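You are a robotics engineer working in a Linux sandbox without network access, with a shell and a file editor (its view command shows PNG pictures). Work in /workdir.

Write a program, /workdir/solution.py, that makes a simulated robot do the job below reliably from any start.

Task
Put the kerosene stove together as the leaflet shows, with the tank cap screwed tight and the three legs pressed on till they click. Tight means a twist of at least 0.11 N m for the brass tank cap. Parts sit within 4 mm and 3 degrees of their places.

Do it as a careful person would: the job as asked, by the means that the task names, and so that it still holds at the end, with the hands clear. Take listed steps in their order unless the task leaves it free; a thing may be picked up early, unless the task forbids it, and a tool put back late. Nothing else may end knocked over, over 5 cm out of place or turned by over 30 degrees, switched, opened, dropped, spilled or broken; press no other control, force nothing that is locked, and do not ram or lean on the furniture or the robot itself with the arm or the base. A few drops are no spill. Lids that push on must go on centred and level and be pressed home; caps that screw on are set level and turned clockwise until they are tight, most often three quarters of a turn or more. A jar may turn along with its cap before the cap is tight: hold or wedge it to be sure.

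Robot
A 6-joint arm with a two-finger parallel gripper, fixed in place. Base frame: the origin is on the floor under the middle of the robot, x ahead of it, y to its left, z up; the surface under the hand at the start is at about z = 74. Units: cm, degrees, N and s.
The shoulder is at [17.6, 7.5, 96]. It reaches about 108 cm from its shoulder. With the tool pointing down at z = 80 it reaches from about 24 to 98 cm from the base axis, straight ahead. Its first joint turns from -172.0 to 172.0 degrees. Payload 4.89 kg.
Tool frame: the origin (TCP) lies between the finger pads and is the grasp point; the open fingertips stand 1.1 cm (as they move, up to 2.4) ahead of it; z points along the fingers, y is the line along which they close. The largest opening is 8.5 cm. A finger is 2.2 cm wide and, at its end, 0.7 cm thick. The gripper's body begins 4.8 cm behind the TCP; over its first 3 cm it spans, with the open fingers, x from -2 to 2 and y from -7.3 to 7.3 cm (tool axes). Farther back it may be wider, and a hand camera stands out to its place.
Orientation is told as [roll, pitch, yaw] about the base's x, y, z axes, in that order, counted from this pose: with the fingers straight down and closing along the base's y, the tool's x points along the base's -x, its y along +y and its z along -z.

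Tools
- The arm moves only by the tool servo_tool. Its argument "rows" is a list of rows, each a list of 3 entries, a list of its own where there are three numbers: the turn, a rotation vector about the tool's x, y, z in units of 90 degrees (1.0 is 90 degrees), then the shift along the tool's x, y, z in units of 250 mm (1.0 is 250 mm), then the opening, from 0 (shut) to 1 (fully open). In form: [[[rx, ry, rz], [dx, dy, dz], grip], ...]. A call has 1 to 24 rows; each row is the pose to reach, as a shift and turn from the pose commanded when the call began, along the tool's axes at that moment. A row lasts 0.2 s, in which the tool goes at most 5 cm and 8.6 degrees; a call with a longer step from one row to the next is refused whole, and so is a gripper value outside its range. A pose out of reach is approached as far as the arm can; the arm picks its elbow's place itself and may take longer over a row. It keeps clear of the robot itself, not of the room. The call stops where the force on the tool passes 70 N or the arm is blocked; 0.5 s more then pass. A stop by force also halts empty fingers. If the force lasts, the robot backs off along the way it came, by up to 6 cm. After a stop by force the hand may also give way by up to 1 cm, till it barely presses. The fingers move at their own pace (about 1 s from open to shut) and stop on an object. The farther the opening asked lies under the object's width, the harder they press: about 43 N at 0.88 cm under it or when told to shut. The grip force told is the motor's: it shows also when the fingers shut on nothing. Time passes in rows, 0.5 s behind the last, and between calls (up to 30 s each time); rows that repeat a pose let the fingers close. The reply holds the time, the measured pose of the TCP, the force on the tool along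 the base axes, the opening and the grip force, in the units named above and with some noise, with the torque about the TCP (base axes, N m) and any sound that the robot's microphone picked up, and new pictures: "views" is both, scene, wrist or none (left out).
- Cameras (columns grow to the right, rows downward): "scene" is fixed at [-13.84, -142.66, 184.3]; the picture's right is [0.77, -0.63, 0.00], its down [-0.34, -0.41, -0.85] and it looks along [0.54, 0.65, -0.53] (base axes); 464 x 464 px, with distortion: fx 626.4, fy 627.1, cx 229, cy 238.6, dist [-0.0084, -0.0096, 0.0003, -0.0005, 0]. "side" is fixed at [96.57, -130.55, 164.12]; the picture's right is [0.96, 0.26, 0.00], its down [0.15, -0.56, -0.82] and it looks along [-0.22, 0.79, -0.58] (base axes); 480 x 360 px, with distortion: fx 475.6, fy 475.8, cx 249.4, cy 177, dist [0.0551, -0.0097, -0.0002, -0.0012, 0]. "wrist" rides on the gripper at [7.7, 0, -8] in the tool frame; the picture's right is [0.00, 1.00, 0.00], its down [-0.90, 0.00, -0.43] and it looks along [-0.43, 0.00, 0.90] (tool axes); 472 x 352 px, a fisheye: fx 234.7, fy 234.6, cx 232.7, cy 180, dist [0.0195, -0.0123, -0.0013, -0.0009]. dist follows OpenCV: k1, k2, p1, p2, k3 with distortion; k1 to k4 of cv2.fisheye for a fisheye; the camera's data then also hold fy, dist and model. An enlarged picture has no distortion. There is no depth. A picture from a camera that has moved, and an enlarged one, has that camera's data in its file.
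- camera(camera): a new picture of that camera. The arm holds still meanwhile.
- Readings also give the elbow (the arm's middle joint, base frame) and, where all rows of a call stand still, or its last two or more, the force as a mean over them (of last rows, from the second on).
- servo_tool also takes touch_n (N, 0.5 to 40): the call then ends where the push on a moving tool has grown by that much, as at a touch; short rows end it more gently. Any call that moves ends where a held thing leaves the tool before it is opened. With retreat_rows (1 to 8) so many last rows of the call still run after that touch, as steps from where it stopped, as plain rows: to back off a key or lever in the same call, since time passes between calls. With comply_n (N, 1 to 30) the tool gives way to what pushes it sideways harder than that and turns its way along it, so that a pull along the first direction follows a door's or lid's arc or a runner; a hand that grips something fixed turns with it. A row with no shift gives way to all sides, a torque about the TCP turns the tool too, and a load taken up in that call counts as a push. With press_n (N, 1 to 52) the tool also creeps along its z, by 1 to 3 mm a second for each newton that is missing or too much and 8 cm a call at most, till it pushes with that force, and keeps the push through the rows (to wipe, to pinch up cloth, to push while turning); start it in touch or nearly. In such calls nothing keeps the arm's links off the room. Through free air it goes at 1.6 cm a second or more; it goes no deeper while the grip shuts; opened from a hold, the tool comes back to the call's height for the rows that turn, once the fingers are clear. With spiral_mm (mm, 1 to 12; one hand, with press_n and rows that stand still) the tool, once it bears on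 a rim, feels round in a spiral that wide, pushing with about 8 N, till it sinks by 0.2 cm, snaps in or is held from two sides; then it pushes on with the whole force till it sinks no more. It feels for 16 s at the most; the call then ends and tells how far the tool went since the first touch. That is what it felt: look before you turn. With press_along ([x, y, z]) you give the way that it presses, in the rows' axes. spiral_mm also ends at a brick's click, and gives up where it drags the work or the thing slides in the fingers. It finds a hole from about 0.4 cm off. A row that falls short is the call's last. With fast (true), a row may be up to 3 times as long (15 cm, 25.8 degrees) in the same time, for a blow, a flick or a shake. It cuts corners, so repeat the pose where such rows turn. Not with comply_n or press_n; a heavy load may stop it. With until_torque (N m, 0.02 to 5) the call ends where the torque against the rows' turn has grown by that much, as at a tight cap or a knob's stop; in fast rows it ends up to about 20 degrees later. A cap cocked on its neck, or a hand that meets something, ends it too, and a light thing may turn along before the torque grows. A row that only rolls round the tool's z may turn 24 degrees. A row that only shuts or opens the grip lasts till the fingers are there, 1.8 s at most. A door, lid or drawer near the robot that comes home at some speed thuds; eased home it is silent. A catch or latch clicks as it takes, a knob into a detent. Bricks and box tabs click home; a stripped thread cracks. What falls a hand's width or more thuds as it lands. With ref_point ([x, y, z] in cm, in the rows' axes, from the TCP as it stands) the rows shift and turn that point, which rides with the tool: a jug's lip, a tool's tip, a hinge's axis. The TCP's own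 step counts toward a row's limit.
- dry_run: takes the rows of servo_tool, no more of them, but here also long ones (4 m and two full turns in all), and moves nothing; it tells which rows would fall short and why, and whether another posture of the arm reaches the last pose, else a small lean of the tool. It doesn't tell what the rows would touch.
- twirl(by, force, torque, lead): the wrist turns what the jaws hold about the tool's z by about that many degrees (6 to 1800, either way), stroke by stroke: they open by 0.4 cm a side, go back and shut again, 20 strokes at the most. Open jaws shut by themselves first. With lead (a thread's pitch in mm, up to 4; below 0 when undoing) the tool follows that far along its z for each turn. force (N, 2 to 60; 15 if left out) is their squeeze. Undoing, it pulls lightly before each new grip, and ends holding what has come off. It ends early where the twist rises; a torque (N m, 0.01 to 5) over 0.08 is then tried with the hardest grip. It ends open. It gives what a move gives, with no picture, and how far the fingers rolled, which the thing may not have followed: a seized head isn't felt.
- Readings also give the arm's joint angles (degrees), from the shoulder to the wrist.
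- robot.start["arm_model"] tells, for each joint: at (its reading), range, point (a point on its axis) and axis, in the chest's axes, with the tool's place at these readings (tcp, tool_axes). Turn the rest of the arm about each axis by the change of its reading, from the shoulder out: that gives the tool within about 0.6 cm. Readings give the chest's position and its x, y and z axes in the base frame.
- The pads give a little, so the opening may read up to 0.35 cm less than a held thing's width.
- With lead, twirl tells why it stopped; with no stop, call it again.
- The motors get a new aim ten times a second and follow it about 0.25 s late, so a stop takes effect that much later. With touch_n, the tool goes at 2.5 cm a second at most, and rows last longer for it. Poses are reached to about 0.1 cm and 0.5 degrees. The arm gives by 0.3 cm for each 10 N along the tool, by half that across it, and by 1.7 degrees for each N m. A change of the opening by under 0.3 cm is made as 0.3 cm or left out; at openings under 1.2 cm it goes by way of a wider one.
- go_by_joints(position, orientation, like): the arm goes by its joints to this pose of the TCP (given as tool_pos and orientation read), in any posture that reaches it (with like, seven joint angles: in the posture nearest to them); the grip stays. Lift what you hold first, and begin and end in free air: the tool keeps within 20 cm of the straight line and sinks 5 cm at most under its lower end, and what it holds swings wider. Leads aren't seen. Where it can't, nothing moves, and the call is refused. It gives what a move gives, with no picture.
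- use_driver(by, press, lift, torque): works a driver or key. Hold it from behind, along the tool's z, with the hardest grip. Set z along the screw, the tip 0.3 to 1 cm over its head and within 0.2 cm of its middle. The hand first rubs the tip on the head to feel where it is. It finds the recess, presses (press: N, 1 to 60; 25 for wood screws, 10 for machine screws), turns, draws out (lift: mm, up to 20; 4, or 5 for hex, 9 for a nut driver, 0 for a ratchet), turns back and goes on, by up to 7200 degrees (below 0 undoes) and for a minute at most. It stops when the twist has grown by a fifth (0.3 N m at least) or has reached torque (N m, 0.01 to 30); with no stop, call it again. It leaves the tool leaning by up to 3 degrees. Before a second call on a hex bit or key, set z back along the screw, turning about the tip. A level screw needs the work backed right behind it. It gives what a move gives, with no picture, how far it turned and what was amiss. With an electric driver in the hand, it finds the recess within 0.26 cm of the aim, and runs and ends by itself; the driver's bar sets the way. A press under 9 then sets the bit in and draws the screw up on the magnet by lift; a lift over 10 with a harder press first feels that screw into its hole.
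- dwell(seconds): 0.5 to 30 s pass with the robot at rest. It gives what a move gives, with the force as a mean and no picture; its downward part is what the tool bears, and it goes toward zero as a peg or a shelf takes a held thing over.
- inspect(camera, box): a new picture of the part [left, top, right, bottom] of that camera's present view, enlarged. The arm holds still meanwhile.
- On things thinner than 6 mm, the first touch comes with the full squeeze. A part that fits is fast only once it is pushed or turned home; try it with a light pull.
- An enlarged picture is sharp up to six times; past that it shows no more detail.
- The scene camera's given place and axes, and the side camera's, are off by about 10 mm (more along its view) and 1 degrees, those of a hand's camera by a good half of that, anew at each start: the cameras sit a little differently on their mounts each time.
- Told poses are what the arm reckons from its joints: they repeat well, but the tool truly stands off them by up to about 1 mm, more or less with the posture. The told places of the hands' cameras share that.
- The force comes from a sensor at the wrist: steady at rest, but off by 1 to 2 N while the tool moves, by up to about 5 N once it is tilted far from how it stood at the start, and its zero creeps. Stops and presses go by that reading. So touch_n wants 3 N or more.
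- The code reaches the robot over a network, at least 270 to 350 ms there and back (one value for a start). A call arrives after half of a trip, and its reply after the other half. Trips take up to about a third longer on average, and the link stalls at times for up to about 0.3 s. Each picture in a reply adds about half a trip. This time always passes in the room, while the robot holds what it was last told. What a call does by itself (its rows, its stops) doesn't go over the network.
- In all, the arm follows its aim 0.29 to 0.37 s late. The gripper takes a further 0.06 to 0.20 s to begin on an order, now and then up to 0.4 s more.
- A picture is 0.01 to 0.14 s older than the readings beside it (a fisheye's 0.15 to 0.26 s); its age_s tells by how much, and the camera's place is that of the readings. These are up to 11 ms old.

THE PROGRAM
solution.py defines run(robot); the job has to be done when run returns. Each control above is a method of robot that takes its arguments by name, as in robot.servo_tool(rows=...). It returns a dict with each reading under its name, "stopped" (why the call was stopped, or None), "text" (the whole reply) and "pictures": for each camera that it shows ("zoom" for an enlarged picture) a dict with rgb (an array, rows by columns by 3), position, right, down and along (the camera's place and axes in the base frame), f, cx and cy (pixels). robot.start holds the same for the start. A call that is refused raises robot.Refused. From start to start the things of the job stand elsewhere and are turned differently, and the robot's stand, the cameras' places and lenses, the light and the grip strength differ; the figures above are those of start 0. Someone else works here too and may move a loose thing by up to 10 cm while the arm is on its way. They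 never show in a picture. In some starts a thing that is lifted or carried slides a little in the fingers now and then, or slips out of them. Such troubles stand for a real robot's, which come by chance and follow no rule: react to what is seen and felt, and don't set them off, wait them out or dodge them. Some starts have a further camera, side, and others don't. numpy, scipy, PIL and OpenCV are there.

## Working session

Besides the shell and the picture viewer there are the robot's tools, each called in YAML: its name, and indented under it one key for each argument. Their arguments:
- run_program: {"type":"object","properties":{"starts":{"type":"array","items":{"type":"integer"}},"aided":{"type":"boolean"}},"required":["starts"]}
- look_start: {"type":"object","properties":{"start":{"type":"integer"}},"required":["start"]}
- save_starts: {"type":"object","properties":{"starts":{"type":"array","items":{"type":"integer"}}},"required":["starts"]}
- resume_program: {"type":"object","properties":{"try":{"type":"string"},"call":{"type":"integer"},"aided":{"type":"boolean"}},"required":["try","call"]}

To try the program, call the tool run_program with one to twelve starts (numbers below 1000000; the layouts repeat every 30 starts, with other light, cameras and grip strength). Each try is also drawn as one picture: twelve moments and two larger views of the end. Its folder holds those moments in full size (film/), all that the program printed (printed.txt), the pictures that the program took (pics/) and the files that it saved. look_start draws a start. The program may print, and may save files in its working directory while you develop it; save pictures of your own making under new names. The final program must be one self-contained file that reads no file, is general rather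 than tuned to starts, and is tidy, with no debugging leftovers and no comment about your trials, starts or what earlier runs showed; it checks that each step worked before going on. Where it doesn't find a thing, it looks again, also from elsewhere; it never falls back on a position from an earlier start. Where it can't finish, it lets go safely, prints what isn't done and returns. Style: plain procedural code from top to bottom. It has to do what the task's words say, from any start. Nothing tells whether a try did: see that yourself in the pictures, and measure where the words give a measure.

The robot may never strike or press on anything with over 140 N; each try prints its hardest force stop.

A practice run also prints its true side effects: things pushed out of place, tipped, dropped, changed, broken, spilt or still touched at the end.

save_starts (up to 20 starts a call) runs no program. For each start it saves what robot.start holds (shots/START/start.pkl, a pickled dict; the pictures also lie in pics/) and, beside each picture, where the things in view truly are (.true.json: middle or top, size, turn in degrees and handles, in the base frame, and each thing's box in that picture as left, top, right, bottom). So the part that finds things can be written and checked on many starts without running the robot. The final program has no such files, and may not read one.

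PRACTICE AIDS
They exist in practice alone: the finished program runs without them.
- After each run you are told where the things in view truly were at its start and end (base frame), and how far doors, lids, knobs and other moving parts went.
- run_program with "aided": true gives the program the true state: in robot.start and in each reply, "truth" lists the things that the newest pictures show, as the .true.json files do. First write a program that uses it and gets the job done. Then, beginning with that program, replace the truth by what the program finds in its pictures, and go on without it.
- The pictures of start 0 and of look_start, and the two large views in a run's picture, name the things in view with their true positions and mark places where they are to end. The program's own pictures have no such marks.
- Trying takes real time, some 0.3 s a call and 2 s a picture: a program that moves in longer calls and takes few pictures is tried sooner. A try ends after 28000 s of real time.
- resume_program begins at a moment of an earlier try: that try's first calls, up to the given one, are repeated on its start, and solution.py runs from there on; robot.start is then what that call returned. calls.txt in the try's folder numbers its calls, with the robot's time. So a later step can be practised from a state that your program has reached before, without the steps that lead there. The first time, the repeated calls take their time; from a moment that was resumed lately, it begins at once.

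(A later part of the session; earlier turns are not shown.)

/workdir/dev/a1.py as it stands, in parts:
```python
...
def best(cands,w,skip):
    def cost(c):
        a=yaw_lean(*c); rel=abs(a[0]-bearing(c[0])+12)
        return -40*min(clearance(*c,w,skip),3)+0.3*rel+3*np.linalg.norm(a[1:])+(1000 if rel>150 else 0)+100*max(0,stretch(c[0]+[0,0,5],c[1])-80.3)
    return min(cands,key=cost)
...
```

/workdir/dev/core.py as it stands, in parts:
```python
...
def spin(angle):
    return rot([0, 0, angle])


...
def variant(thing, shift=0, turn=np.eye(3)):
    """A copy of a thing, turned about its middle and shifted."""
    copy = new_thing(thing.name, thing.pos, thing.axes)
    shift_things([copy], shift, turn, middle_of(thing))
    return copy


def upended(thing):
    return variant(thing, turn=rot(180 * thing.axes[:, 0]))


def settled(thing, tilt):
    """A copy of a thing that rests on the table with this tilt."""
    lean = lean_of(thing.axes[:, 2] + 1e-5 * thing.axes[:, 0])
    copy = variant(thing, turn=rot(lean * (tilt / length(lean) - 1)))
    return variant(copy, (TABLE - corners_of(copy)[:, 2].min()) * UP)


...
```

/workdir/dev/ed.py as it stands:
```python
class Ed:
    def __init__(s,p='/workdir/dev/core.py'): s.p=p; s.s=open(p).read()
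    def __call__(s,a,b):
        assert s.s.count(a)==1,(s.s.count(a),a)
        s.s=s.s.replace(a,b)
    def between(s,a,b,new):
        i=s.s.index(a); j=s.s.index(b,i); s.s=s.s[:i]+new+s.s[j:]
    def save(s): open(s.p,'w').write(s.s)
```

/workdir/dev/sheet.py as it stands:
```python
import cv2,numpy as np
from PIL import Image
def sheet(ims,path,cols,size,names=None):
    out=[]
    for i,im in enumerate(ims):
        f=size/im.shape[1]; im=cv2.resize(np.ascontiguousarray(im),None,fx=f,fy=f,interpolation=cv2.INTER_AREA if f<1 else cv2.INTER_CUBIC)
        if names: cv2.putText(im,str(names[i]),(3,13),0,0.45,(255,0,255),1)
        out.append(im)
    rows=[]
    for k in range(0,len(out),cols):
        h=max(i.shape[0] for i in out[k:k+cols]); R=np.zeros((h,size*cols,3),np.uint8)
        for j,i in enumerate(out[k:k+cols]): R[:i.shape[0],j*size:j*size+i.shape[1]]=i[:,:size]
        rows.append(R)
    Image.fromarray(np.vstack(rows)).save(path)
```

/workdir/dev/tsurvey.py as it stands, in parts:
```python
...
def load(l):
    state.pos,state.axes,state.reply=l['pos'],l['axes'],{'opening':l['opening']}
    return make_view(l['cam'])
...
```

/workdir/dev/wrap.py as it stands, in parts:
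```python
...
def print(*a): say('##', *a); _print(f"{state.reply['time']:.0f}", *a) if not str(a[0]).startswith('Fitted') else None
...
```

```bash
cd /workdir; sed -n 1160,1500p dev/core.py; cat dev/mk.sh dev/inject.py dev/wrap.py
```

```text
    offset, turn = state.in_hand
    return pos - axes @ turn.T @ offset, axes @ turn.T


def level_axes(tool_yaw, yaw=None):
    """Axes for the held thing that set it level with the tool near tool_yaw, and at yaw if its turn matters."""
    axes = tool_axes(tool_yaw) @ state.in_hand[1]
    own = yaw_of(rot(-lean_of(axes[:, 2])) @ axes)
    return spin(own if yaw is None else own + wrap(yaw - own, state.held.model.period))


def table_spots():
    """Places between those where the parts stood, and thus safely on the table."""
    return [(2 * a + b) / 3 for a in state.homes for b in state.homes]


def load_pillars(axes):
    """Cylinders (x, y, radius, bottom), counted from the TCP, that cover the hand and the held thing."""
    offset, turn = state.in_hand
    balls = hand_balls(state.reply['opening'])
    middles = balls[:, :3] @ axes.T
    held = pillars(Record(model=state.held.model, pos=axes @ offset, axes=axes @ turn))
    return np.vstack([np.c_[middles[:, :2], balls[:, 3], middles[:, 2] - balls[:, 3]], held[:, :4]])


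def carry(pos, axes):
    """Takes the held thing towards a pose of the hand, low over free table, so that it can't fall far or on anything."""
    shares = np.linspace(0, 1, 41)
    first, last = yaw_and_lean(state.aim, state.aim_axes), yaw_and_lean(pos, axes)
    angles = first + shares[:, None] * (last - first)
    all_axes = [tool_axes(row[0], row[1:]) for row in angles]
    load = np.array([load_pillars(some) for some in all_axes])[:, :, None]
    fixed = np.vstack([pillars(other) for other in others(state.held.name)])
    # The thing must clear obstacles even if it slides down as far as the fingers still touch it.
    own = slice(-len(state.held.model.bulk), None)
    margins = np.zeros((load.shape[1], 1))
    margins[own] = max(state.held.model.height - state.held.handling.tip - 1.5, 0)

    def route(via):
        corners = np.array([state.aim, via, pos])[:, :2]
        marks = np.r_[0, np.cumsum(np.linalg.norm(np.diff(corners, axis=0), axis=1) + 1e-6)]
        way = np.transpose([np.interp(shares * marks[-1], marks, column) for column in corners.T])
        gaps = np.linalg.norm(way[:, None, None] + load[..., :2] - fixed[:, :2], axis=3) - load[..., 2] - fixed[:, 2]
        heights = (np.where(gaps < 3, fixed[:, 4] + margins, TABLE) - load[..., 3]).max((1, 2)) + 2.5
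        heights[[0, -1]] = np.maximum(heights[[0, -1]], (state.aim[2], pos[2]))
        heights = ndimage.maximum_filter1d(heights, 3)
        heights = (heights - 2 * marks[-1] * np.abs(shares[:, None] - shares)).max(1)
        fall = heights + load[:, -1, 0, 3] - TABLE + 20 * (gaps[:, own] < 0).any((1, 2))
        stations = np.c_[way, heights, angles]
        overreach = max(stretch(stations[i, :3], all_axes[i]) for i in range(2, 41, 5)) - LONGEST_STRETCH
        return (fall.mean() + 5) * marks[-1] + 500 * max(overreach, 0), stations

    _, stations = min(map(route, [pos, *table_spots()]), key=lambda option: option[0])
    if follow(stations, step=2.5):
        move(state.aim + 4 * UP, step=1.5)
        raise Retry('the arm was stopped on its way')


def bring(pos, axes):
    """Brings the held thing exactly to a pose close by."""
    for attempt in range(3):
        turn = axes @ state.held.axes.T if attempt == 0 else np.eye(3)
        shift = pos - (state.pos + turn @ (state.held.pos - state.pos))
        if attempt and length(shift[:2]) < 0.04:
            return
        if move(state.aim + shift, turn @ state.aim_axes, step=0.5, turn=2, touch_n=6):
            return


def lower_till_touch(height):
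    """Lowers the held thing till it bears on something, its foot at most a little under this height. False if nothing
    was felt.
    """
    above = state.held.pos[2] - height
    if above > 2.5 and move(state.aim - (above - 2) * UP, step=1.5, touch_n=4):
        return True
    return bool(move(state.aim - (state.held.pos[2] - height + 0.8) * UP, step=0.2, touch_n=3.5))


def let_go():
    thing, state.held = state.held, None
    move(state.aim + 0.12 * UP)
    set_opening(thing.handling.release)
    move(state.aim - 7 * state.aim_axes[:, 2], step=2.5)


def put_on_table():
    """Puts the held thing on a free spot of the table, as upright as the hand can turn it and easy to take again."""
    thing, turn = state.held, state.in_hand[1].T
    rest, lean = resting_axes(turn), lean_of(-turn[:, 2])
    model_pose = new_thing(thing.name, (0, 0, 0), rest)
    corners = corners_of(model_pose)
    foot = -np.r_[middle_of(model_pose)[:2], corners[:, 2].min()]
    size = np.linalg.norm((corners + foot)[:, :2], axis=1).max()
    taken = np.vstack([pillars(other) for other in others(thing.name)])
    spots = [spot for spot in table_spots() if 36 < length((spot - SHOULDER)[:2]) < 80]
    options = []
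    for spot in spots:
        room = (np.linalg.norm(taken[:, :2] - spot[:2], axis=1) - taken[:, 2]).min() - size
        for yaw in range(0, 360, 30) if room > 1 else ():
            pose = np.r_[spot[:2], TABLE] + spin(yaw) @ foot, spin(yaw) @ rest
            pos, axes = hand_pose_for(*pose)
            next_axes = pose[1] @ rot(-lean if rest[2, 2] > 0.5 else lean * (45 / length(lean) - 1)) @ turn
            cost = sum(pose_cost(pos, some, thing.handling.release, thing.name) for some in (axes, next_axes))
            options.append((cost - 25 * min(room, 9) + 1.5 * length(spot - thing.pos), pose))
    if not options:
        raise Unfinished(f'there is no room to put the {thing.name} down')
    pos, axes = min(options, key=lambda option: option[0])[1]
    carry(*hand_pose_for(pos, axes))
    if not lower_till_touch(pos[2]):
        move(state.aim - 1.5 * UP, step=0.2, touch_n=3.5)
    let_go()
    thing.pos, thing.axes = np.r_[thing.pos[:2], pos[2]], axes
    return thing


# ---------------------------------------------------------------- fitting the parts

def seat_of(thing):
    """Where a part belongs: its foot, its yaw (None if that is free) and a yaw of the tool that suits the place."""
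    tank = state.things['tank']
    yaw, tool_yaw, place = yaw_of(tank.axes), 0, (0, 0)
    if thing.name == 'cap':
        place = NECK
    if thing.name in LEGS:
        place, tool_yaw = STUDS[LEGS.index(thing.name)], yaw + (50, -60, 60)[LEGS.index(thing.name)]
    pos = tank.pos + tank.axes @ np.r_[place, thing.handling.seat]
    carrier = state.things.get({'spreader': 'narrow sleeve', 'pan support': 'top ring'}.get(thing.name))
    if carrier:
        pos[:2] += 0.7 * (carrier.pos - pos)[:2]
    return pos, yaw if thing.name in ('top ring', 'pan support') else None, tool_yaw


def goal_of(thing, height, twist=0.0):
    pos, yaw, tool_yaw = seat_of(thing)
    return pos + height * UP, level_axes(tool_yaw, yaw) @ spin(twist)


def line_up(thing):
    """Measures the held part and the stove in one picture. False if the stove had to be looked for."""
    view = look()
    follow_held(view)
    if not follow_stove(view, [0.15, 0.15, 0, 0, 0, 0 if thing.name in ORDER[-2:] else 0.6]):
        return False
    if thing.kind in ('cap', 'leg') and thing.pos[2] < seat_of(thing)[0][2] + thing.handling.lead + 1:
        views = [view, look_closer(view, thing.pos - UP, 4.5)]
        measure_held(views, [0.08, 0.08, 0.15, 0.7, 0.7, 0])
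        fit(stove(), views[1:], [0.06, 0.06, 0, 0, 0, 0])
    return True


def gap_over_seat(thing):
    follow_held(look())
    return thing.pos[2] - seat_of(thing)[0][2]


def set_on_seat(thing):
    """Carries the held part to the stove and lowers it onto its seat."""
    lead, slack = thing.handling.lead, thing.handling.slack
    for _ in range(3):
        carry(*hand_pose_for(*goal_of(thing, lead)))
        if line_up(thing):
            break
    for twist in (0, 0, 1.2, -1.2):
        pos, axes = goal_of(thing, lead)
        if abs(thing.pos[2] - pos[2]) > 1 or twist:
            bring(np.r_[pos[:2], max(thing.pos[2], pos[2])], axes)
            move(state.aim + (pos[2] - thing.pos[2]) * UP, step=1.5, touch_n=4)
            if not line_up(thing):
                break
        bring(*goal_of(thing, 2.0, twist))
        felt = lower_till_touch(seat_of(thing)[0][2])
        gap = gap_over_seat(thing)
        if thing.kind in ('cap', 'leg') and slack < gap < 2:
            move(wait=3, press_n=6, spiral_mm=3)
            gap = gap_over_seat(thing)
        if felt and gap < slack:
            return
        move(state.aim + lead * UP, step=1)
    raise Retry(f'the {thing.name} does not go down onto its seat')


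def screw_tight():
    """Turns the cap clockwise till the twist is well over what counts as tight."""
    first = yaw_and_lean(state.aim, state.aim_axes)[0]
    early = move(axes=spin(-120 - first) @ state.aim_axes, turn=15, press_n=4, until_torque=0.17)
    rolled = first - yaw_and_lean(state.pos, state.axes)[0]
    cap, state.held = state.held, None
    stopped = early
    for _ in range(4):
        if stopped:
            break
        reply = note(state.robot.twirl(by=400, force=30, torque=0.17, lead=2))
        rolled, stopped = rolled + abs(reply['fingers rolled']), reply['stopped']
    tight = 'torque' in str(stopped) and rolled > 270
    if not tight:
        note(state.robot.twirl(by=-min(rolled + 30, 1200), force=30, lead=-2))
    aim_at_present_pose()
    set_opening(cap.handling.release)
    move(state.aim + 7 * UP, step=2.5)
    # The tank may have turned a little about the cap, which stayed under the hand.
    neck = np.r_[state.pos[:2], seat_of(cap)[0][2]]
    shift_things(stove(), neck - seat_of(cap)[0])
    fit(stove(), [look()], [0.15, 0.15, 0, 0, 0, 4], neck)
    cap.pos, cap.axes = seat_of(cap)[0] - 0.45 * tight * UP, np.eye(3)
    if not tight:
        raise Retry('the cap did not run down its thread')


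def press_till_click():
    for force in (12, 22, 32, 42, 50):
        if not state.clicked:
            move(wait=4, press_n=force)
    if not state.clicked:
        move(state.aim + 4 * UP, step=0.5)
        raise Retry(f'the {state.held.name} did not click')
    leg = state.held
    let_go()
    leg.pos, leg.axes = seat_of(leg)[0] - 0.1 * UP, np.eye(3)


def is_in_place(thing, views):
    """Measures a part that was let go on the stove, and tells whether it sits where it belongs."""
    seat, yaw, _ = seat_of(thing)
    seat[2] -= {'cap': 0.45, 'leg': 0.1}.get(thing.kind, 0)
    level = np.r_[thing.pos[:2], seat[2]], spin(yaw_of(thing.axes))
    thing.pos, thing.axes = level
    loose = fit([thing], views, [0.4, 0.4, 0.6, 3, 3, 1.5])
    loose_pose = thing.pos, thing.axes
    thing.pos, thing.axes = level
    seated = fit([thing], views, [0.15, 0.15, 0, 0, 0, 1])
    if seated < 0.3 or loose > seated + 0.12:
        thing.pos, thing.axes = loose_pose
    if max(seated, loose) < 0.3:
        return False
    turned = 0 if yaw is None else abs(wrap(yaw_of(thing.axes) - yaw, thing.model.period))
    tank = state.things['tank']
    aside = length((thing.pos - (seat if thing.kind in ('cap', 'leg') else tank.pos))[:2])
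    if aside > 0.38 or abs(thing.pos[2] - seat[2]) > 0.38 or tilt_of(thing) > 3 or turned > 2.8:
        return False
    if thing.kind in ('cap', 'leg'):
        thing.pos, thing.axes = seat, tank.axes
    return True


def views_of_stove(turns=(0, 60)):
    """Two pictures of the stove from above; its pose is measured afresh in them."""
    top = max(part.pos[2] + part.model.height for part in stove())
    views = []
    for turn in turns:
        view = look_at(np.r_[state.things['tank'].pos[:2], top - 2], turn, 26, 15)
        views = views + [view] if follow_stove(view) else [look()]
    if not state.things['top ring'].fitted:
        fit([part for part in stove() if part.kind in ('tank', 'cap', 'leg')], views, [0.1, 0.1, 0, 0, 0, 0.5])
    return views


def review_stove():
    """Looks at the stove again. Loose parts that are seen out of place from all sides have to be fitted anew."""
    covers = {'narrow sleeve': 'spreader', 'wide sleeve': 'top ring', 'jacket': 'top ring'}
    astray = [part for part in stove() if part.kind not in ('tank', 'cap', 'leg')
              and not (part.name in covers and state.things[covers[part.name]].fitted)]
    for turns in ((0, 60), (-60, 120)):
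        views = views_of_stove(turns)
        astray = [part for part in astray if len(outline(part, views[0], clear_mask(views[0]))[0]) > 60
                  and not is_in_place(part, views)]
        if not astray:
            return
    for part in astray:
        part.fitted = False
    raise Retry('out of place: ' + ', '.join(part.name for part in astray))


def fit_part(name):
    """One try at a part: picks it up, seats it, fastens it and checks it."""
    thing = state.held and best_match([put_on_table()]) or locate(name)
    remember(thing)
    if name in state.handled and length((thing.pos - state.things['tank'].pos)[:2]) < 20 or state.failures[name] % 3 == 2:
        review_stove()
    thing = pick_up(thing)
    state.clicked = False
    set_on_seat(thing)
    if name == 'cap':
        screw_tight()
    elif name in LEGS:
        press_till_click()
    else:
        let_go()
        view = look()
        if not (follow_stove(view) and is_in_place(thing, [view])) and not is_in_place(thing, views_of_stove()):
            raise Retry(f'the {name} does not sit in its place')
    thing.fitted = True


def still_to_fit():
    return [name for name in ORDER if name not in state.things or not state.things[name].fitted]


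def assemble():
    find_everything()
    while still_to_fit():
        name = still_to_fit()[0]
        try:
            fit_part(name)
            print(f'Fitted the {name}.')
            if name in (LEGS[-1], ORDER[-1]):
                review_stove()
        except Retry as trouble:
            print(f'Again: {trouble}.')
            state.failures[name] += 1
            if state.failures[name] > 9:
                raise Unfinished(f'the {name} could not be fitted') from trouble
            if state.failures[name] > 1 and name not in state.pegged:
                state.handled.add(name)


def withdraw():
    """Puts down whatever is still held and takes the hand clear."""
    if state.held:
        put_on_table()
    travel(state.aim, state.aim_axes, FULL_OPENING)


def run(robot):
    vars(state).update(robot=robot, things={}, pegged=dict(zip(LEGS, PEGS)), homes=[], handled=set(), held=None,
                       in_hand=None, clicked=False, failures=dict.fromkeys(ORDER, 0), mount=np.zeros(6),
                       opening=FULL_OPENING)
    note(robot.start)
    aim_at_present_pose()
    try:
        assemble()
        print('The stove is put together.')
    except (Unfinished, Retry, robot.Refused) as trouble:
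        print(f'Stopped: {trouble}. Not done:', ', '.join(still_to_fit()))
    try:
        withdraw()
    except (Unfinished, Retry, robot.Refused) as trouble:
        print(f'The hand could not be taken clear: {trouble}.')
#!/bin/bash
# usage: mk.sh [python expression giving the parts to drop]
cd /workdir/dev
if [ -z "$1" ]; then cat core.py wrap.py > ../solution.py; else (cat core.py wrap.py; echo "PICK = lambda: $1"; cat inject.py) > ../solution.py; fi
python3 -c "import ast;ast.parse(open('/workdir/solution.py').read())"

# ======== DROP INJECTION
RNG = np.random.default_rng()
PLAN = {n: RNG.uniform(0.1, 1.0) for n in PICK()}
_follow2 = follow
def follow(stations, **k):
    if sys._getframe(1).f_code.co_name == 'carry': say('  carry', *[np.round(x, 0) for x in stations[::5, :3]])
    if sys._getframe(1).f_code.co_name == 'carry' and sys._getframe(2).f_code.co_name == 'set_on_seat' and state.held.name in PLAN:
        thing = state.held; f = PLAN.pop(thing.name); robot = state.robot; w = state.reply['opening']
        class Slip:
            def servo_tool(self, rows, **o):
                n = max(3, int(f * len(rows))); rows = rows[:n]
                for r in rows[-3:]: r[2] = min(1, (w + 0.8) / FULL_OPENING)
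                r = dict(robot.servo_tool(rows=rows + rows[-1:] * 2, **o)); r['stopped'] = 'the held thing left the tool (injected)'
                return r
        state.robot = Slip()
        try: _follow2(stations, **k)
        finally:
            state.robot = robot; aim_at_present_pose()
            print(f'INJECT {thing.name} f={f:.2f} height {thing.pos[2] - TABLE:.1f} from tank {length((thing.pos - state.things["tank"].pos)[:2]):.1f}')
    return _follow2(stations, **k)


# ======== DEV WRAPPER
import pickle, time, traceback, sys
np.set_printoptions(suppress=True, legacy='1.25', precision=2)
LOG = []; TXT = []
NAME={'stove tank':'tank','brass tank cap':'cap','narrow flame sleeve':'narrow sleeve','flame spreader':'spreader','wide flame sleeve':'wide sleeve','heat jacket':'jacket','peg board':'board','stove leg':'leg','stove top ring':'top ring','pan support':'pan support'}
def say(*a): TXT.append(f"{state.reply['time']:6.1f} " + ' '.join(map(str, a)))
_print = print
def print(*a): say('##', *a); _print(f"{state.reply['time']:.0f}", *a) if not str(a[0]).startswith('Fitted') else None
_make_view = make_view
def make_view(p):
    v = _make_view(p); v.n = len(LOG)
    LOG.append(dict(cam=p, pos=state.pos, axes=state.axes, opening=state.reply['opening'], truth=getattr(state, 'truth', None), time=state.reply['time'], mount=state.mount.copy(), held=state.held and state.held.name,
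        tag=' '.join(f.name for f in traceback.extract_stack()[-4:-2]), things={n: (t.pos.copy(), t.axes.copy(), t.fitted) for n, t in state.things.items()}))
    return v
def terr(t):
    c = [u for u in getattr(state, 'truth', []) if NAME.get(u['name']) == t.kind]
    if not c: return ''
    u = min(c, key=lambda u: length(t.pos[:2] - u['centre'][:2])); h = {'tank': 10.2, 'cap': 1.5, 'spreader': 2.2, 'leg': 14.4, 'board': 2.8, 'pan support': 3.2}.get(t.kind, t.model.height)
    return f"err {t.pos + t.axes[:, 2] * h / 2 - u['centre']} true tilt {u['tilt']}"
_fit = fit
def fit(things, views, spread, *a, **k):
    p = things[0].pos; s = _fit(things, views, spread, *a, **k); t = things[0]
    if sys._getframe(2).f_code.co_name not in ('best_fit', 'best_pose'): say(f"  fit {sys._getframe(1).f_code.co_name} {t.name}+{len(things)-1} v{[v.n for v in views]} s={s:.2f} pos={t.pos} d={t.pos-p} tilt={tilt_of(t):.1f} yaw={yaw_of(t.axes):.1f}", terr(t), state.mount if 'mount_spread' in k else '')
    return s
_move = follow
def follow(*a, **k):
    try: return _move(*a, **k)
    finally:
        r = state.reply
        if sys._getframe(1).f_code.co_name == 'carry': say('  carry', *[np.round(x, 0) for x in a[0][::5, :3]])
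        if r['stopped'] or r.get('heard') or 'press_n' in k or k.get('wait'): say(f"  move {[f.name for f in traceback.extract_stack() if f.name not in ('follow', 'move')][-1]} p={r['tool_pos']} o={r['orientation']} F={r['contact_force']} w={r['opening']} {r.get('heard') or ''} {str(r['stopped'])[:60]}")
def traced(name):
    f = globals()[name]
    def g(*a, **k):
        r = f(*a, **k); out = getattr(r, 'name', r)
        if name == 'choose_grasp': out = (r[1], yaw_and_lean(r[0].pos, r[0].axes @ r[2]), r[3], round(tilt_of(r[0])))
        if name in ('examine', 'best_match') and r: out = (r.name, r.pos, round(tilt_of(r)), round(r.support, 2), terr(r))
        if name == 'likely_poses': out = [(middle_of(x), round(tilt_of(x))) for x in r]
        say(name, [x if isinstance(x, str) else getattr(x, 'name', '') for x in a], '->', out); return r
    globals()[name] = g
for _n in ('search', 'gap_over_seat', 'is_in_place', 'choose_grasp', 'put_on_table', 'screw_tight', 'examine', 'best_match', 'likely_poses', 'review_stove'): traced(_n)
_run = run
def run(robot):
    t0 = time.process_time()
    class Spy:
        start = robot.start; Refused = robot.Refused
        def __getattr__(self, n):
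            def f(**k):
                r = getattr(robot, n)(**k)
                if r.get('truth'): state.truth = r['truth']
                if n == 'twirl': say('  twirl', k, r['text'][:400].replace('\n', ' | '))
                return r
            return f
    try: _run(Spy())
    finally:
        _print('cpu', round(time.process_time() - t0), 'pics', len(LOG))
        pickle.dump(LOG, open('log.pkl', 'wb')); open('trace.txt', 'w').write('\n'.join(TXT))
```

```bash
cd /workdir; cp dev/core.py solution.py; ls runs | tail -20; grep -E "##|choose_grasp|put_on_table|examine|best_match" runs/030_start16/trace.txt | cut -c1-260 | head -70
```

```text
027_start69
027_start70
027_start71
028_start3
028_start4
028_start5
028_start6
028_start7
028_start8
029_start10
029_start11
029_start12
030_start13
030_start14
030_start15
030_start16
030_start17
030_start18
030_start19
030_start20
  74.7 choose_grasp ['cap'] -> (array([0. , 0. , 2.6]), array([ 0.,  0., -0.,  0.]), 5.0, 0)
  96.4 ## INJECT cap f=0.92 height 9.7 from tank 13.6
  96.4 ## Again: the cap left the fingers.
 117.3 examine ['cap'] -> ('cap', array([58.53, -6.93, 75.48]), 180, 0.72, 'err [ 0.03 -0.03 -0.07] true tilt 180')
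 117.3 best_match [''] -> ('cap', array([58.53, -6.93, 75.48]), 180, 0.72, 'err [ 0.03 -0.03 -0.07] true tilt 180')
 125.8 choose_grasp ['cap'] -> (array([ 1.03,  0.59, -1.06]), array([-14.96, -11.62, -43.47,   0.  ]), 5.0, 180)
 146.3 ## Again: the cap does not sit square in the fingers.
 160.4 put_on_table [] -> cap
 168.0 examine ['cap'] -> ('cap', array([ 53.78, -23.24,  75.43]), 90, 0.6, 'err [ 0.03 -0.02 -0.07] true tilt 90')
 168.0 best_match [''] -> ('cap', array([ 53.78, -23.24,  75.43]), 90, 0.6, 'err [ 0.03 -0.02 -0.07] true tilt 90')
 175.9 choose_grasp ['cap'] -> (array([1.46, 0.83, 1.62]), array([-29.79,   0.  ,   0.  ,  -0.  ]), 5.0, 90)
 194.8 ## Again: the cap does not sit square in the fingers.
 205.9 put_on_table [] -> cap
 212.6 examine ['cap'] -> ('cap', array([ 53.71, -23.  ,  75.43]), 90, 0.6, 'err [-0.04  0.02 -0.07] true tilt 90')
 212.6 best_match [''] -> ('cap', array([ 53.71, -23.  ,  75.43]), 90, 0.6, 'err [-0.04  0.02 -0.07] true tilt 90')
 212.6 choose_grasp ['cap'] -> (array([1.46, 0.83, 1.62]), array([-29.97,   0.  ,   0.  ,  -0.  ]), 5.0, 90)
 231.8 ## Again: the cap does not sit square in the fingers.
 243.0 put_on_table [] -> cap
 249.7 examine ['cap'] -> ('cap', array([ 53.79, -23.01,  75.43]), 90, 0.61, 'err [ 0.03  0.   -0.07] true tilt 90')
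 249.7 best_match [''] -> ('cap', array([ 53.79, -23.01,  75.43]), 90, 0.61, 'err [ 0.03  0.   -0.07] true tilt 90')
 249.7 choose_grasp ['cap'] -> (array([1.46, 0.83, 1.62]), array([-30.96,   0.  ,   0.  ,  -0.  ]), 5.0, 90)
 268.8 ## Again: the cap does not sit square in the fingers.
 280.0 put_on_table [] -> cap
 286.8 examine ['cap'] -> ('cap', array([ 53.61, -23.25,  75.43]), 90, 0.62, 'err [-0.05 -0.03 -0.07] true tilt 90')
 286.8 best_match [''] -> ('cap', array([ 53.61, -23.25,  75.43]), 90, 0.62, 'err [-0.05 -0.03 -0.07] true tilt 90')
 295.9 choose_grasp ['cap'] -> (array([1.46, 0.83, 1.62]), array([-30.31,   0.  ,   0.  ,  -0.  ]), 5.0, 90)
 316.1 ## Again: the cap does not sit square in the fingers.
 326.5 put_on_table [] -> cap
 333.2 examine ['cap'] -> ('cap', array([ 54.32, -21.92,  75.43]), 90, 0.57, 'err [-0.04 -0.01 -0.07] true tilt 90')
 333.2 best_match [''] -> ('cap', array([ 54.32, -21.92,  75.43]), 90, 0.57, 'err [-0.04 -0.01 -0.07] true tilt 90')
 333.2 choose_grasp ['cap'] -> (array([1.46, 0.83, 1.62]), array([-31.31,   0.  ,   0.  ,  -0.  ]), 5.0, 90)
 352.2 ## Again: the cap does not sit square in the fingers.
 362.7 put_on_table [] -> cap
 369.4 examine ['cap'] -> ('cap', array([ 53.41, -23.52,  75.43]), 90, 0.59, 'err [-0.03  0.01 -0.07] true tilt 90')
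 369.4 best_match [''] -> ('cap', array([ 53.41, -23.52,  75.43]), 90, 0.59, 'err [-0.03  0.01 -0.07] true tilt 90')
 369.4 choose_grasp ['cap'] -> (array([1.47, 0.82, 1.62]), array([-29.27,   0.  ,   0.  ,  -0.  ]), 5.0, 90)
 388.5 ## Again: the cap does not sit square in the fingers.
 399.6 put_on_table [] -> cap
 406.3 examine ['cap'] -> ('cap', array([ 53.73, -23.09,  75.43]), 90, 0.59, 'err [-0.03  0.03 -0.07] true tilt 90')
 406.3 best_match [''] -> ('cap', array([ 53.73, -23.09,  75.43]), 90, 0.59, 'err [-0.03  0.03 -0.07] true tilt 90')
 414.4 choose_grasp ['cap'] -> (array([0.89, 0.5 , 2.68]), array([-30.73,  26.83,  45.13,  -0.  ]), 5.0, 90)
 435.3 ## Again: the cap does not sit square in the fingers.
 448.9 put_on_table [] -> cap
 456.1 examine ['cap'] -> ('cap', array([ 56.39, -20.96,  75.48]), 180, 0.71, 'err [-0.01  0.04 -0.07] true tilt 180')
 456.1 best_match [''] -> ('cap', array([ 56.39, -20.96,  75.48]), 180, 0.71, 'err [-0.01  0.04 -0.07] true tilt 180')
 456.1 choose_grasp ['cap'] -> (array([-1.29,  0.35, -0.93]), array([-45.  ,  37.12,  37.12,  -0.  ]), 5.0, 180)
 478.0 ## Again: the cap does not sit square in the fingers.
 478.0 ## Stopped: the cap could not be fitted. Not done: cap, narrow sleeve, spreader, wide sleeve, jacket, leg 1, leg 2, leg 3, top ring, pan support
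 491.6 put_on_table [] -> cap
```

```bash
cd /workdir/runs; for d in 01[5-9]_* 02[0-7]_*; do [ -f $d/trace.txt ] || continue; if grep -q INJECT $d/trace.txt; then continue; fi; echo "$d: $(grep -E '## (Again|Stopped)' $d/trace.txt | sed 's/## //; s/Again: //; s/the //g' | cut -c1-60 | tr -s ' ' | tr '\n' ';' | cut -c1-230)"; done
```

```text
019_start0: 
019_start19: 
019_start3: 
019_start8: 
020_start0:  235.1 spreader is no longer where it was seen.; 254.3 spreader is no longer where it was seen.; 273.5 spreader is no longer where it was seen.; 292.6 spreader is no longer where it was seen.; 311.6 spreader is no longer where it 
020_start19:  262.3 spreader is no longer where it was seen.; 283.1 spreader is no longer where it was seen.; 302.5 spreader is no longer where it was seen.; 321.9 spreader is no longer where it was seen.; 341.9 spreader is no longer where it 
020_start3:  94.1 cap is not seen in fingers.; 95.9 cap is not seen in fingers.; 97.7 cap is not seen in fingers.; 99.5 cap is not seen in fingers.; 101.3 cap is not seen in fingers.; 103.0 cap is not seen in fingers.; 104.9 cap is not seen i
020_start8:  248.7 spreader is no longer where it was seen.; 269.0 spreader is no longer where it was seen.; 289.4 spreader is no longer where it was seen.; 309.1 spreader is no longer where it was seen.; 328.8 spreader is no longer where it 
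021_start0: 
021_start19:  221.6 narrow sleeve left fingers.; 326.2 wide sleeve left fingers.; 700.9 Stopped: not in place at end: jacket. Not done: see a;
021_start3:  267.3 spreader left fingers.; 329.1 wide sleeve left fingers.; 373.1 wide sleeve is no longer where it was seen.; 417.2 wide sleeve is no longer where it was seen.; 462.2 wide sleeve is no longer where it was seen.; 506.9 wide sl
021_start8:  78.8 cap is no longer where it was seen.;
022_start1:  202.4 narrow sleeve is no longer where it was seen.;
022_start10: 
022_start2:  327.7 jacket is no longer where it was seen.;
022_start4: 
022_start5: 
022_start6:  270.6 wide sleeve is no longer where it was seen.;
022_start7:  79.7 cap is no longer where it was seen.; 269.0 spreader left fingers.; 439.9 fingers did not close on leg 1.; 490.9 leg 1 is no longer where it was seen.; 540.3 leg 1 is no longer where it was seen.; 668.6 leg 2 is no longer whe
022_start9:  204.1 cap does not sit in its place.; 223.3 cap is no longer where it was seen.; 265.3 Stopped: stove is not to be found. Not done: cap, nar;
023_start11: 
023_start12: 
023_start13: 
023_start14: 
023_start15: 
023_start16: 
023_start17: 
023_start18: 
023_start20: 
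023_start21: 
024_start33: 
024_start37:  241.0 spreader is no longer where it was seen.;
024_start39: 
024_start41:  304.5 jacket is no longer where it was seen.; 530.8 top ring left fingers.;
024_start42:  87.5 cap left fingers.;
024_start44:  573.9 top ring does not go down onto its seat.; 613.9 top ring does not go down onto its seat.; 655.8 top ring does not go down onto its seat.; 699.6 top ring does not go down onto its seat.; 744.9 top ring does not go down onto 
024_start46: 
024_start52:  529.8 leg 2 does not go down onto its seat.;
024_start53: 
024_start55:  231.2 narrow sleeve has shifted too far in fingers.; 256.3 narrow sleeve is no longer where it was seen.; 281.2 narrow sleeve is no longer where it was seen.; 306.4 narrow sleeve is no longer where it was seen.; 331.8 narrow slee
025_start44:  598.5 pan support left fingers.;
025_start55:  615.9 top ring does not sit square in fingers.; 673.3 top ring is no longer where it was seen.;
027_start60:  257.8 spreader is no longer where it was seen.;
027_start61: 
027_start62: 
027_start63: 
027_start64:  86.3 cap is no longer where it was seen.;
027_start65: 
027_start66: 
027_start67: 
027_start68:  569.5 top ring is no longer where it was seen.;
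027_start69:  455.8 leg 2 does not sit square in fingers.; 632.3 Stopped: leg 2 is not to be found. Not done: leg 2, l;
027_start70: 
027_start71: 
```

```bash
cd /workdir; python3 - <<'E'
import pickle, numpy as np
np.set_printoptions(precision=2, suppress=True)
L=pickle.load(open('runs/030_start16/log.pkl','rb'))
for i,l in enumerate(L):
    if 'cap' in l['things'] and l['time']>140 and ('examine' in l['tag'] or 'pick_up' in l['tag']):
        p,a,_=l['things']['cap']; print(i, round(l['time']), l['tag'], l['held'], p, a[:,2])
E
cat dev/tc.py | head -40; cat dev/sh.py
```

```text
23 142 fit_part pick_up None [58.48 -6.89 75.48] [-0. -0. -1.]
24 146 fit_part pick_up cap [58.49 -6.91 78.44] [-0.  0. -1.]
25 165 examine look_at None [ 55.28 -23.68  75.43] [-0.86  0.5   0.  ]
26 168 examine look_at None [ 55.28 -23.68  75.43] [-0.86  0.5   0.  ]
29 187 fit_part pick_up None [ 53.78 -23.24  75.43] [ 0.87 -0.5  -0.  ]
30 190 fit_part pick_up None [ 53.82 -23.2   75.43] [ 0.87 -0.5  -0.  ]
31 195 fit_part pick_up cap [ 53.85 -23.2   78.48] [ 0.87 -0.49 -0.  ]
32 209 examine look_at None [ 53.82 -22.85  75.43] [ 0.86 -0.5   0.  ]
33 213 examine look_at None [ 53.82 -22.85  75.43] [ 0.86 -0.5   0.  ]
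34 223 fit_part pick_up None [ 53.71 -23.    75.43] [ 0.87 -0.5  -0.  ]
35 227 fit_part pick_up None [ 53.77 -23.    75.43] [ 0.87 -0.5  -0.  ]
36 232 fit_part pick_up cap [ 53.74 -23.03  78.38] [ 0.87 -0.5   0.  ]
37 246 examine look_at None [ 53.84 -22.82  75.43] [ 0.86 -0.5   0.  ]
38 250 examine look_at None [ 53.84 -22.82  75.43] [ 0.86 -0.5   0.  ]
39 260 fit_part pick_up None [ 53.79 -23.01  75.43] [ 0.86 -0.51 -0.  ]
40 264 fit_part pick_up None [ 53.78 -22.98  75.43] [ 0.86 -0.51 -0.  ]
41 269 fit_part pick_up cap [ 53.79 -22.97  78.42] [ 0.86 -0.51  0.  ]
42 284 examine look_at None [ 53.84 -22.86  75.43] [ 0.86 -0.51  0.  ]
43 287 examine look_at None [ 53.84 -22.86  75.43] [ 0.86 -0.51  0.  ]
46 308 fit_part pick_up None [ 53.61 -23.25  75.43] [ 0.86 -0.5  -0.  ]
47 311 fit_part pick_up None [ 53.67 -23.21  75.43] [ 0.86 -0.51 -0.  ]
48 316 fit_part pick_up cap [ 53.65 -23.23  78.41] [ 0.86 -0.51  0.  ]
49 330 examine look_at None [ 53.82 -22.82  75.43] [ 0.86 -0.51  0.  ]
50 333 examine look_at None [ 53.82 -22.82  75.43] [ 0.86 -0.51  0.  ]
51 344 fit_part pick_up None [ 54.32 -21.92  75.43] [ 0.85 -0.52 -0.  ]
52 348 fit_part pick_up None [ 54.37 -21.89  75.43] [ 0.86 -0.52 -0.  ]
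53 352 fit_part pick_up cap [ 54.38 -21.92  78.32] [ 0.85 -0.52 -0.  ]
54 366 examine look_at None [ 53.85 -22.84  75.43] [ 0.86 -0.51  0.  ]
55 369 examine look_at None [ 53.85 -22.84  75.43] [ 0.86 -0.51  0.  ]
56 380 fit_part pick_up None [ 53.41 -23.52  75.43] [ 0.87 -0.49 -0.  ]
57 384 fit_part pick_up None [ 53.47 -23.5   75.43] [ 0.87 -0.5  -0.  ]
58 388 fit_part pick_up cap [ 53.46 -23.58  78.43] [ 0.87 -0.49 -0.  ]
59 403 examine look_at None [ 53.77 -22.85  75.43] [ 0.86 -0.51  0.  ]
60 406 examine look_at None [ 53.77 -22.85  75.43] [ 0.86 -0.51  0.  ]
63 427 fit_part pick_up None [ 53.73 -23.09  75.43] [ 0.86 -0.51 -0.  ]
64 431 fit_part pick_up None [ 53.86 -23.11  75.43] [ 0.86 -0.52 -0.  ]
65 435 fit_part pick_up cap [ 53.85 -23.05  78.36] [ 0.86 -0.51  0.  ]
66 453 examine look_at None [ 56.5  -21.01  73.95] [0. 0. 1.]
67 456 examine look_at None [ 56.5  -21.01  73.95] [0. 0. 1.]
68 470 fit_part pick_up None [ 56.39 -20.96  75.48] [-0.  0. -1.]
69 473 fit_part pick_up None [ 56.47 -20.99  75.48] [-0.  0. -1.]
70 478 fit_part pick_up cap [ 56.47 -20.97  78.44] [ 0.  0. -1.]
exec(open('/workdir/dev/ovl.py').read())
L=pickle.load(open('/workdir/runs/028_start7/log.pkl','rb'))
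idx=[i for i,l in enumerate(L) if l['tag'].startswith('examine')]; print(idx); ims=[]
for i in idx[::2]:
    setup(L[i]); V=[load(L[i]),load(L[i+1])]
    u=[u for u in L[i]['truth'] if 'cap' in u['name']][0]
    g=new_thing('cap',np.array(u['centre'])+[.2,.1,-1],rot([10,5,0]))
    c=best_pose(g,V,V); print(i,u['tilt'],u['turn'] if 'turn' in u else '',middle_of(c)-u['centre'],round(tilt_of(c)),c.axes[:,2],support([c],V),has_its_colour(c,V))
    ims+=[draw(L[j],[c],middle_of(c),25,260) for j in (i,i+1)]
grid(ims,4)
import pickle,sys
sys.path.insert(0,'/workdir/dev')
from sheet import sheet
ims=[];names=[]
for r in sys.argv[1].split(','):
    L=pickle.load(open(f'/workdir/runs/{r}/log.pkl','rb'))
    for i in eval(sys.argv[2]): ims.append(L[i]['cam']['rgb']); names.append(f"{r[-2:]} {i} {L[i]['tag']}")
print([(i,l['tag']) for i,l in enumerate(L)] if len(sys.argv)>5 else '')
sheet(ims,'/workdir/dev/t.png',int(sys.argv[3]),int(sys.argv[4]),names)
```

```bash
cd /workdir/dev; python3 - <<'E'
from ed import Ed
e=Ed()
e("""        resting = [settled(guess, 0)] + [variant(settled(guess, 90), turn=spin(yaw)) for yaw in range(0, 360, 15)]
""","""        resting = [settled(guess, 0)] + [variant(settled(guess, 90), turn=spin(yaw)) for yaw in range(-90, 90, 15)]
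""")
e("""        ends = (best, upended(best)) if best.kind in ('cap', 'spreader') or len(shifts) > 1 else (best,)
""","""        # The ends of a lying cap look alike from above, so it keeps the direction that was guessed.
        ends_show = best.kind == 'spreader' or best.kind == 'cap' and abs(along[2]) > 0.5 or len(shifts) > 1
        ends = (best, upended(best)) if ends_show else (best,)
""")
e("+ 350 * (rest[2, 2] < 0.5)","+ 700 * (rest[2, 2] < 0.5)")
e("(1500 if tilt > 8 else 820)","(1850 if tilt > 8 else 820)")
e.save()
E
./mk.sh "['cap']"; grep -n "" inject.py | sed -n 3,4p
```

```text
3:RNG = np.random.default_rng()
4:PLAN = {n: RNG.uniform(0.1, 1.0) for n in PICK()}
```

run_program:
  starts: [16,21,22,23]
  aided: true

```text
start 16: the program ran to its end; ended at 662 s after 301 calls; force stops 0; side effects: none; picture: runs/031_start16/film.png
truly, at the start (base frame, cm): stove tank middle [73.0, -3.3, 79.1], turned -86.0 degrees; narrow flame sleeve middle [59.3, -39.7, 77.3], turned -101.0 degrees; wide flame sleeve middle [62.3, -58.0, 78.1], turned -47.0 degrees; heat jacket middle [82.3, -50.2, 78.9], turned -91.0 degrees; flame spreader middle [53.5, -2.4, 75.1], turned -177.0 degrees; stove top ring middle [84.1, 34.8, 74.8], turned 167.0 degrees; pan support middle [79.0, -28.5, 75.6], turned -45.0 degrees; brass tank cap middle [44.7, 9.7, 74.7], turned 108.0 degrees; stove leg middle [59.5, 28.3, 82.6], turned -90.0 degrees; stove leg middle [59.5, 22.5, 82.6], turned -90.0 degrees; stove leg middle [59.5, 16.7, 82.6], turned -90.0 degrees; peg board middle [59.5, 22.5, 75.4], turned -90.0 degrees
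truly, at the end (base frame, cm): stove tank middle [73.0, -3.3, 79.1], turned -87.0 degrees; narrow flame sleeve middle [73.1, -3.3, 86.7], turned -56.0 degrees; wide flame sleeve middle [73.1, -3.2, 87.5], turned 9.0 degrees; heat jacket middle [73.1, -3.2, 88.3], turned -31.0 degrees; flame spreader middle [73.1, -3.3, 90.5], turned -165.0 degrees; stove top ring middle [73.1, -3.3, 93.0], turned 153.0 degrees; pan support middle [73.0, -3.3, 94.1], turned -87.0 degrees; brass tank cap middle [62.9, -5.7, 81.2], turned 120.0 degrees; stove leg middle [68.2, -13.0, 86.2], turned -40.0 degrees; stove leg middle [67.0, 5.7, 86.2], turned 138.0 degrees; stove leg middle [83.8, -2.7, 86.2], turned -112.0 degrees; stove leaflet middle [99.9, -5.0, 87.3], turned -90.0 degrees; peg board middle [59.5, 22.5, 75.4], turned -90.0 degrees
94 INJECT cap f=0.36 height 3.3 from tank 24.8
94 Again: the cap left the fingers.
660 The stove is put together.
cpu 51 pics 104

start 21: the program ran to its end; ended at 704 s after 331 calls; force stops 0; side effects: none; picture: runs/031_start21/film.png
truly, at the start (base frame, cm): stove tank middle [70.1, 8.1, 79.1], turned -92.0 degrees; narrow flame sleeve middle [51.5, -22.8, 77.3], turned -113.0 degrees; wide flame sleeve middle [64.8, -44.3, 78.1], turned 177.0 degrees; heat jacket middle [83.7, -44.3, 78.9], turned -68.0 degrees; flame spreader middle [49.8, -6.3, 75.1], turned -43.0 degrees; stove top ring middle [86.4, 44.7, 74.8], turned 25.0 degrees; pan support middle [75.0, -20.2, 75.6], turned -39.0 degrees; brass tank cap middle [66.6, 49.4, 74.7], turned 67.0 degrees; stove leg middle [51.2, 39.3, 82.6], turned -82.0 degrees; stove leg middle [52.0, 33.6, 82.6], turned -82.0 degrees; stove leg middle [52.8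, 27.8, 82.6], turned -82.0 degrees
truly, at the end (base frame, cm): stove tank middle [70.3, 7.4, 79.1], turned -96.0 degrees; narrow flame sleeve middle [70.3, 7.4, 86.7], turned -65.0 degrees; wide flame sleeve middle [70.3, 7.4, 87.5], turned -134.0 degrees; heat jacket middle [70.3, 7.4, 88.3], turned -24.0 degrees; flame spreader middle [70.3, 7.5, 90.5], turned -14.0 degrees; stove top ring middle [70.3, 7.4, 93.0], turned 24.0 degrees; pan support middle [70.3, 7.4, 94.1], turned -6.0 degrees; brass tank cap middle [59.9, 6.7, 81.2], turned 42.0 degrees; stove leg middle [63.9, -1.3, 86.2], turned -59.0 degrees; stove leg middle [66.0, 17.3, 86.2], turned 122.0 degrees; stove leg middle [81.1, 6.2, 86.2], turned -128.0 degrees; stove leaflet middle [100.3, 3.9, 87.3], turned -90.0 degrees
89 INJECT cap f=0.21 height 8.6 from tank 35.4
89 Again: the cap left the fingers.
278 Again: the spreader is no longer where it was seen.
340 Again: the wide sleeve left the fingers.
702 The stove is put together.
cpu 53 pics 112

start 22: the program ran to its end; ended at 668 s after 321 calls; force stops 0; side effects: none; picture: runs/031_start22/film.png
truly, at the start (base frame, cm): stove tank middle [70.0, -5.0, 79.1], turned -90.0 degrees; narrow flame sleeve middle [45.6, -38.3, 77.3], turned -128.0 degrees; wide flame sleeve middle [65.2, -54.7, 78.1], turned -102.0 degrees; heat jacket middle [88.6, -54.2, 78.9], turned 148.0 degrees; flame spreader middle [50.4, -17.2, 75.1], turned 114.0 degrees; stove top ring middle [74.9, 27.4, 74.8], turned -73.0 degrees; pan support middle [79.0, -28.5, 75.6], turned -45.0 degrees; brass tank cap middle [49.7, 0.9, 74.7], turned 8.0 degrees; stove leg middle [53.7, 29.9, 82.6], turned -86.0 degrees; stove leg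 middle [54.2, 24.1, 82.6], turned -86.0 degrees; stove leg middle [54.6, 18.3, 82.6], turned -86.0 degrees; peg board middle [54.2, 24.1, 75.4], turned -86.0 degrees
truly, at the end (base frame, cm): stove tank middle [70.1, -5.4, 79.1], turned -93.0 degrees; narrow flame sleeve middle [70.1, -5.4, 86.7], turned -64.0 degrees; wide flame sleeve middle [70.1, -5.5, 87.5], turned -41.0 degrees; heat jacket middle [70.1, -5.4, 88.3], turned -84.0 degrees; flame spreader middle [70.0, -5.5, 90.5], turned 150.0 degrees; stove top ring middle [70.1, -5.5, 93.0], turned -92.0 degrees; pan support middle [70.2, -5.5, 94.1], turned -3.0 degrees; brass tank cap middle [59.8, -6.7, 81.2], turned 9.0 degrees; stove leg middle [64.3, -14.5, 86.2], turned -41.0 degrees; stove leg middle [65.1, 4.2, 86.2], turned 137.0 degrees; stove leg middle [80.9, -5.9, 86.2], turned -113.0 degrees; stove leaflet middle [101.1, -4.9, 87.3], turned -91.0 degrees
89 INJECT cap f=0.95 height 11.8 from tank 11.9
89 Again: the cap left the fingers.
572 Again: the top ring is no longer where it was seen.
665 The stove is put together.
cpu 50 pics 108

start 23: the program ran to its end; ended at 719 s after 316 calls; force stops 0; side effects: none; picture: runs/031_start23/film.png
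truly, at the start (base frame, cm): stove tank middle [71.6, 0.4, 79.1], turned -93.0 degrees; narrow flame sleeve middle [50.4, -21.6, 77.3], turned 145.0 degrees; wide flame sleeve middle [59.0, -44.1, 78.1], turned -74.0 degrees; heat jacket middle [80.0, -52.6, 78.9], turned -71.0 degrees; flame spreader middle [47.5, 4.8, 75.1], turned -137.0 degrees; stove top ring middle [80.8, 37.0, 74.8], turned -10.0 degrees; pan support middle [75.0, -25.9, 75.6], turned 0.0 degrees; brass tank cap middle [81.1, 18.2, 74.7], turned 67.0 degrees; stove leg middle [55.4, 31.7, 82.6], turned -86.0 degrees; stove leg middle [55.8, 25.9, 82.6], turned -86.0 degrees; stove leg middle [56.2, 20.2, 82.6], turned -86.0 degrees; peg board middle [55.8, 25.9, 75.4], turned -86.0 degrees
truly, at the end (base frame, cm): stove tank middle [71.6, 0.0, 79.1], turned -94.0 degrees; narrow flame sleeve middle [71.6, 0.0, 86.7], turned -170.0 degrees; wide flame sleeve middle [71.7, -0.1, 87.5], turned -28.0 degrees; heat jacket middle [71.7, 0.0, 88.3], turned -11.0 degrees; flame spreader middle [71.6, -0.1, 90.5], turned -134.0 degrees; stove top ring middle [71.6, -0.1, 93.1], turned 26.0 degrees; pan support middle [71.6, -0.1, 94.1], turned 86.0 degrees; brass tank cap middle [61.3, -1.1, 81.2], turned 142.0 degrees; stove leg middle [65.5, -9.0, 86.2], turned -44.0 degrees; stove leg middle [66.9, 9.7, 86.2], turned 134.0 degrees; stove leg middle [82.4, -0.9, 86.2], turned -116.0 degrees; stove leaflet middle [99.8, -3.6, 87.3], turned -90.0 degrees
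90 INJECT cap f=0.29 height 7.0 from tank 15.0
90 Again: the cap left the fingers.
716 The stove is put together.
cpu 50 pics 106
```

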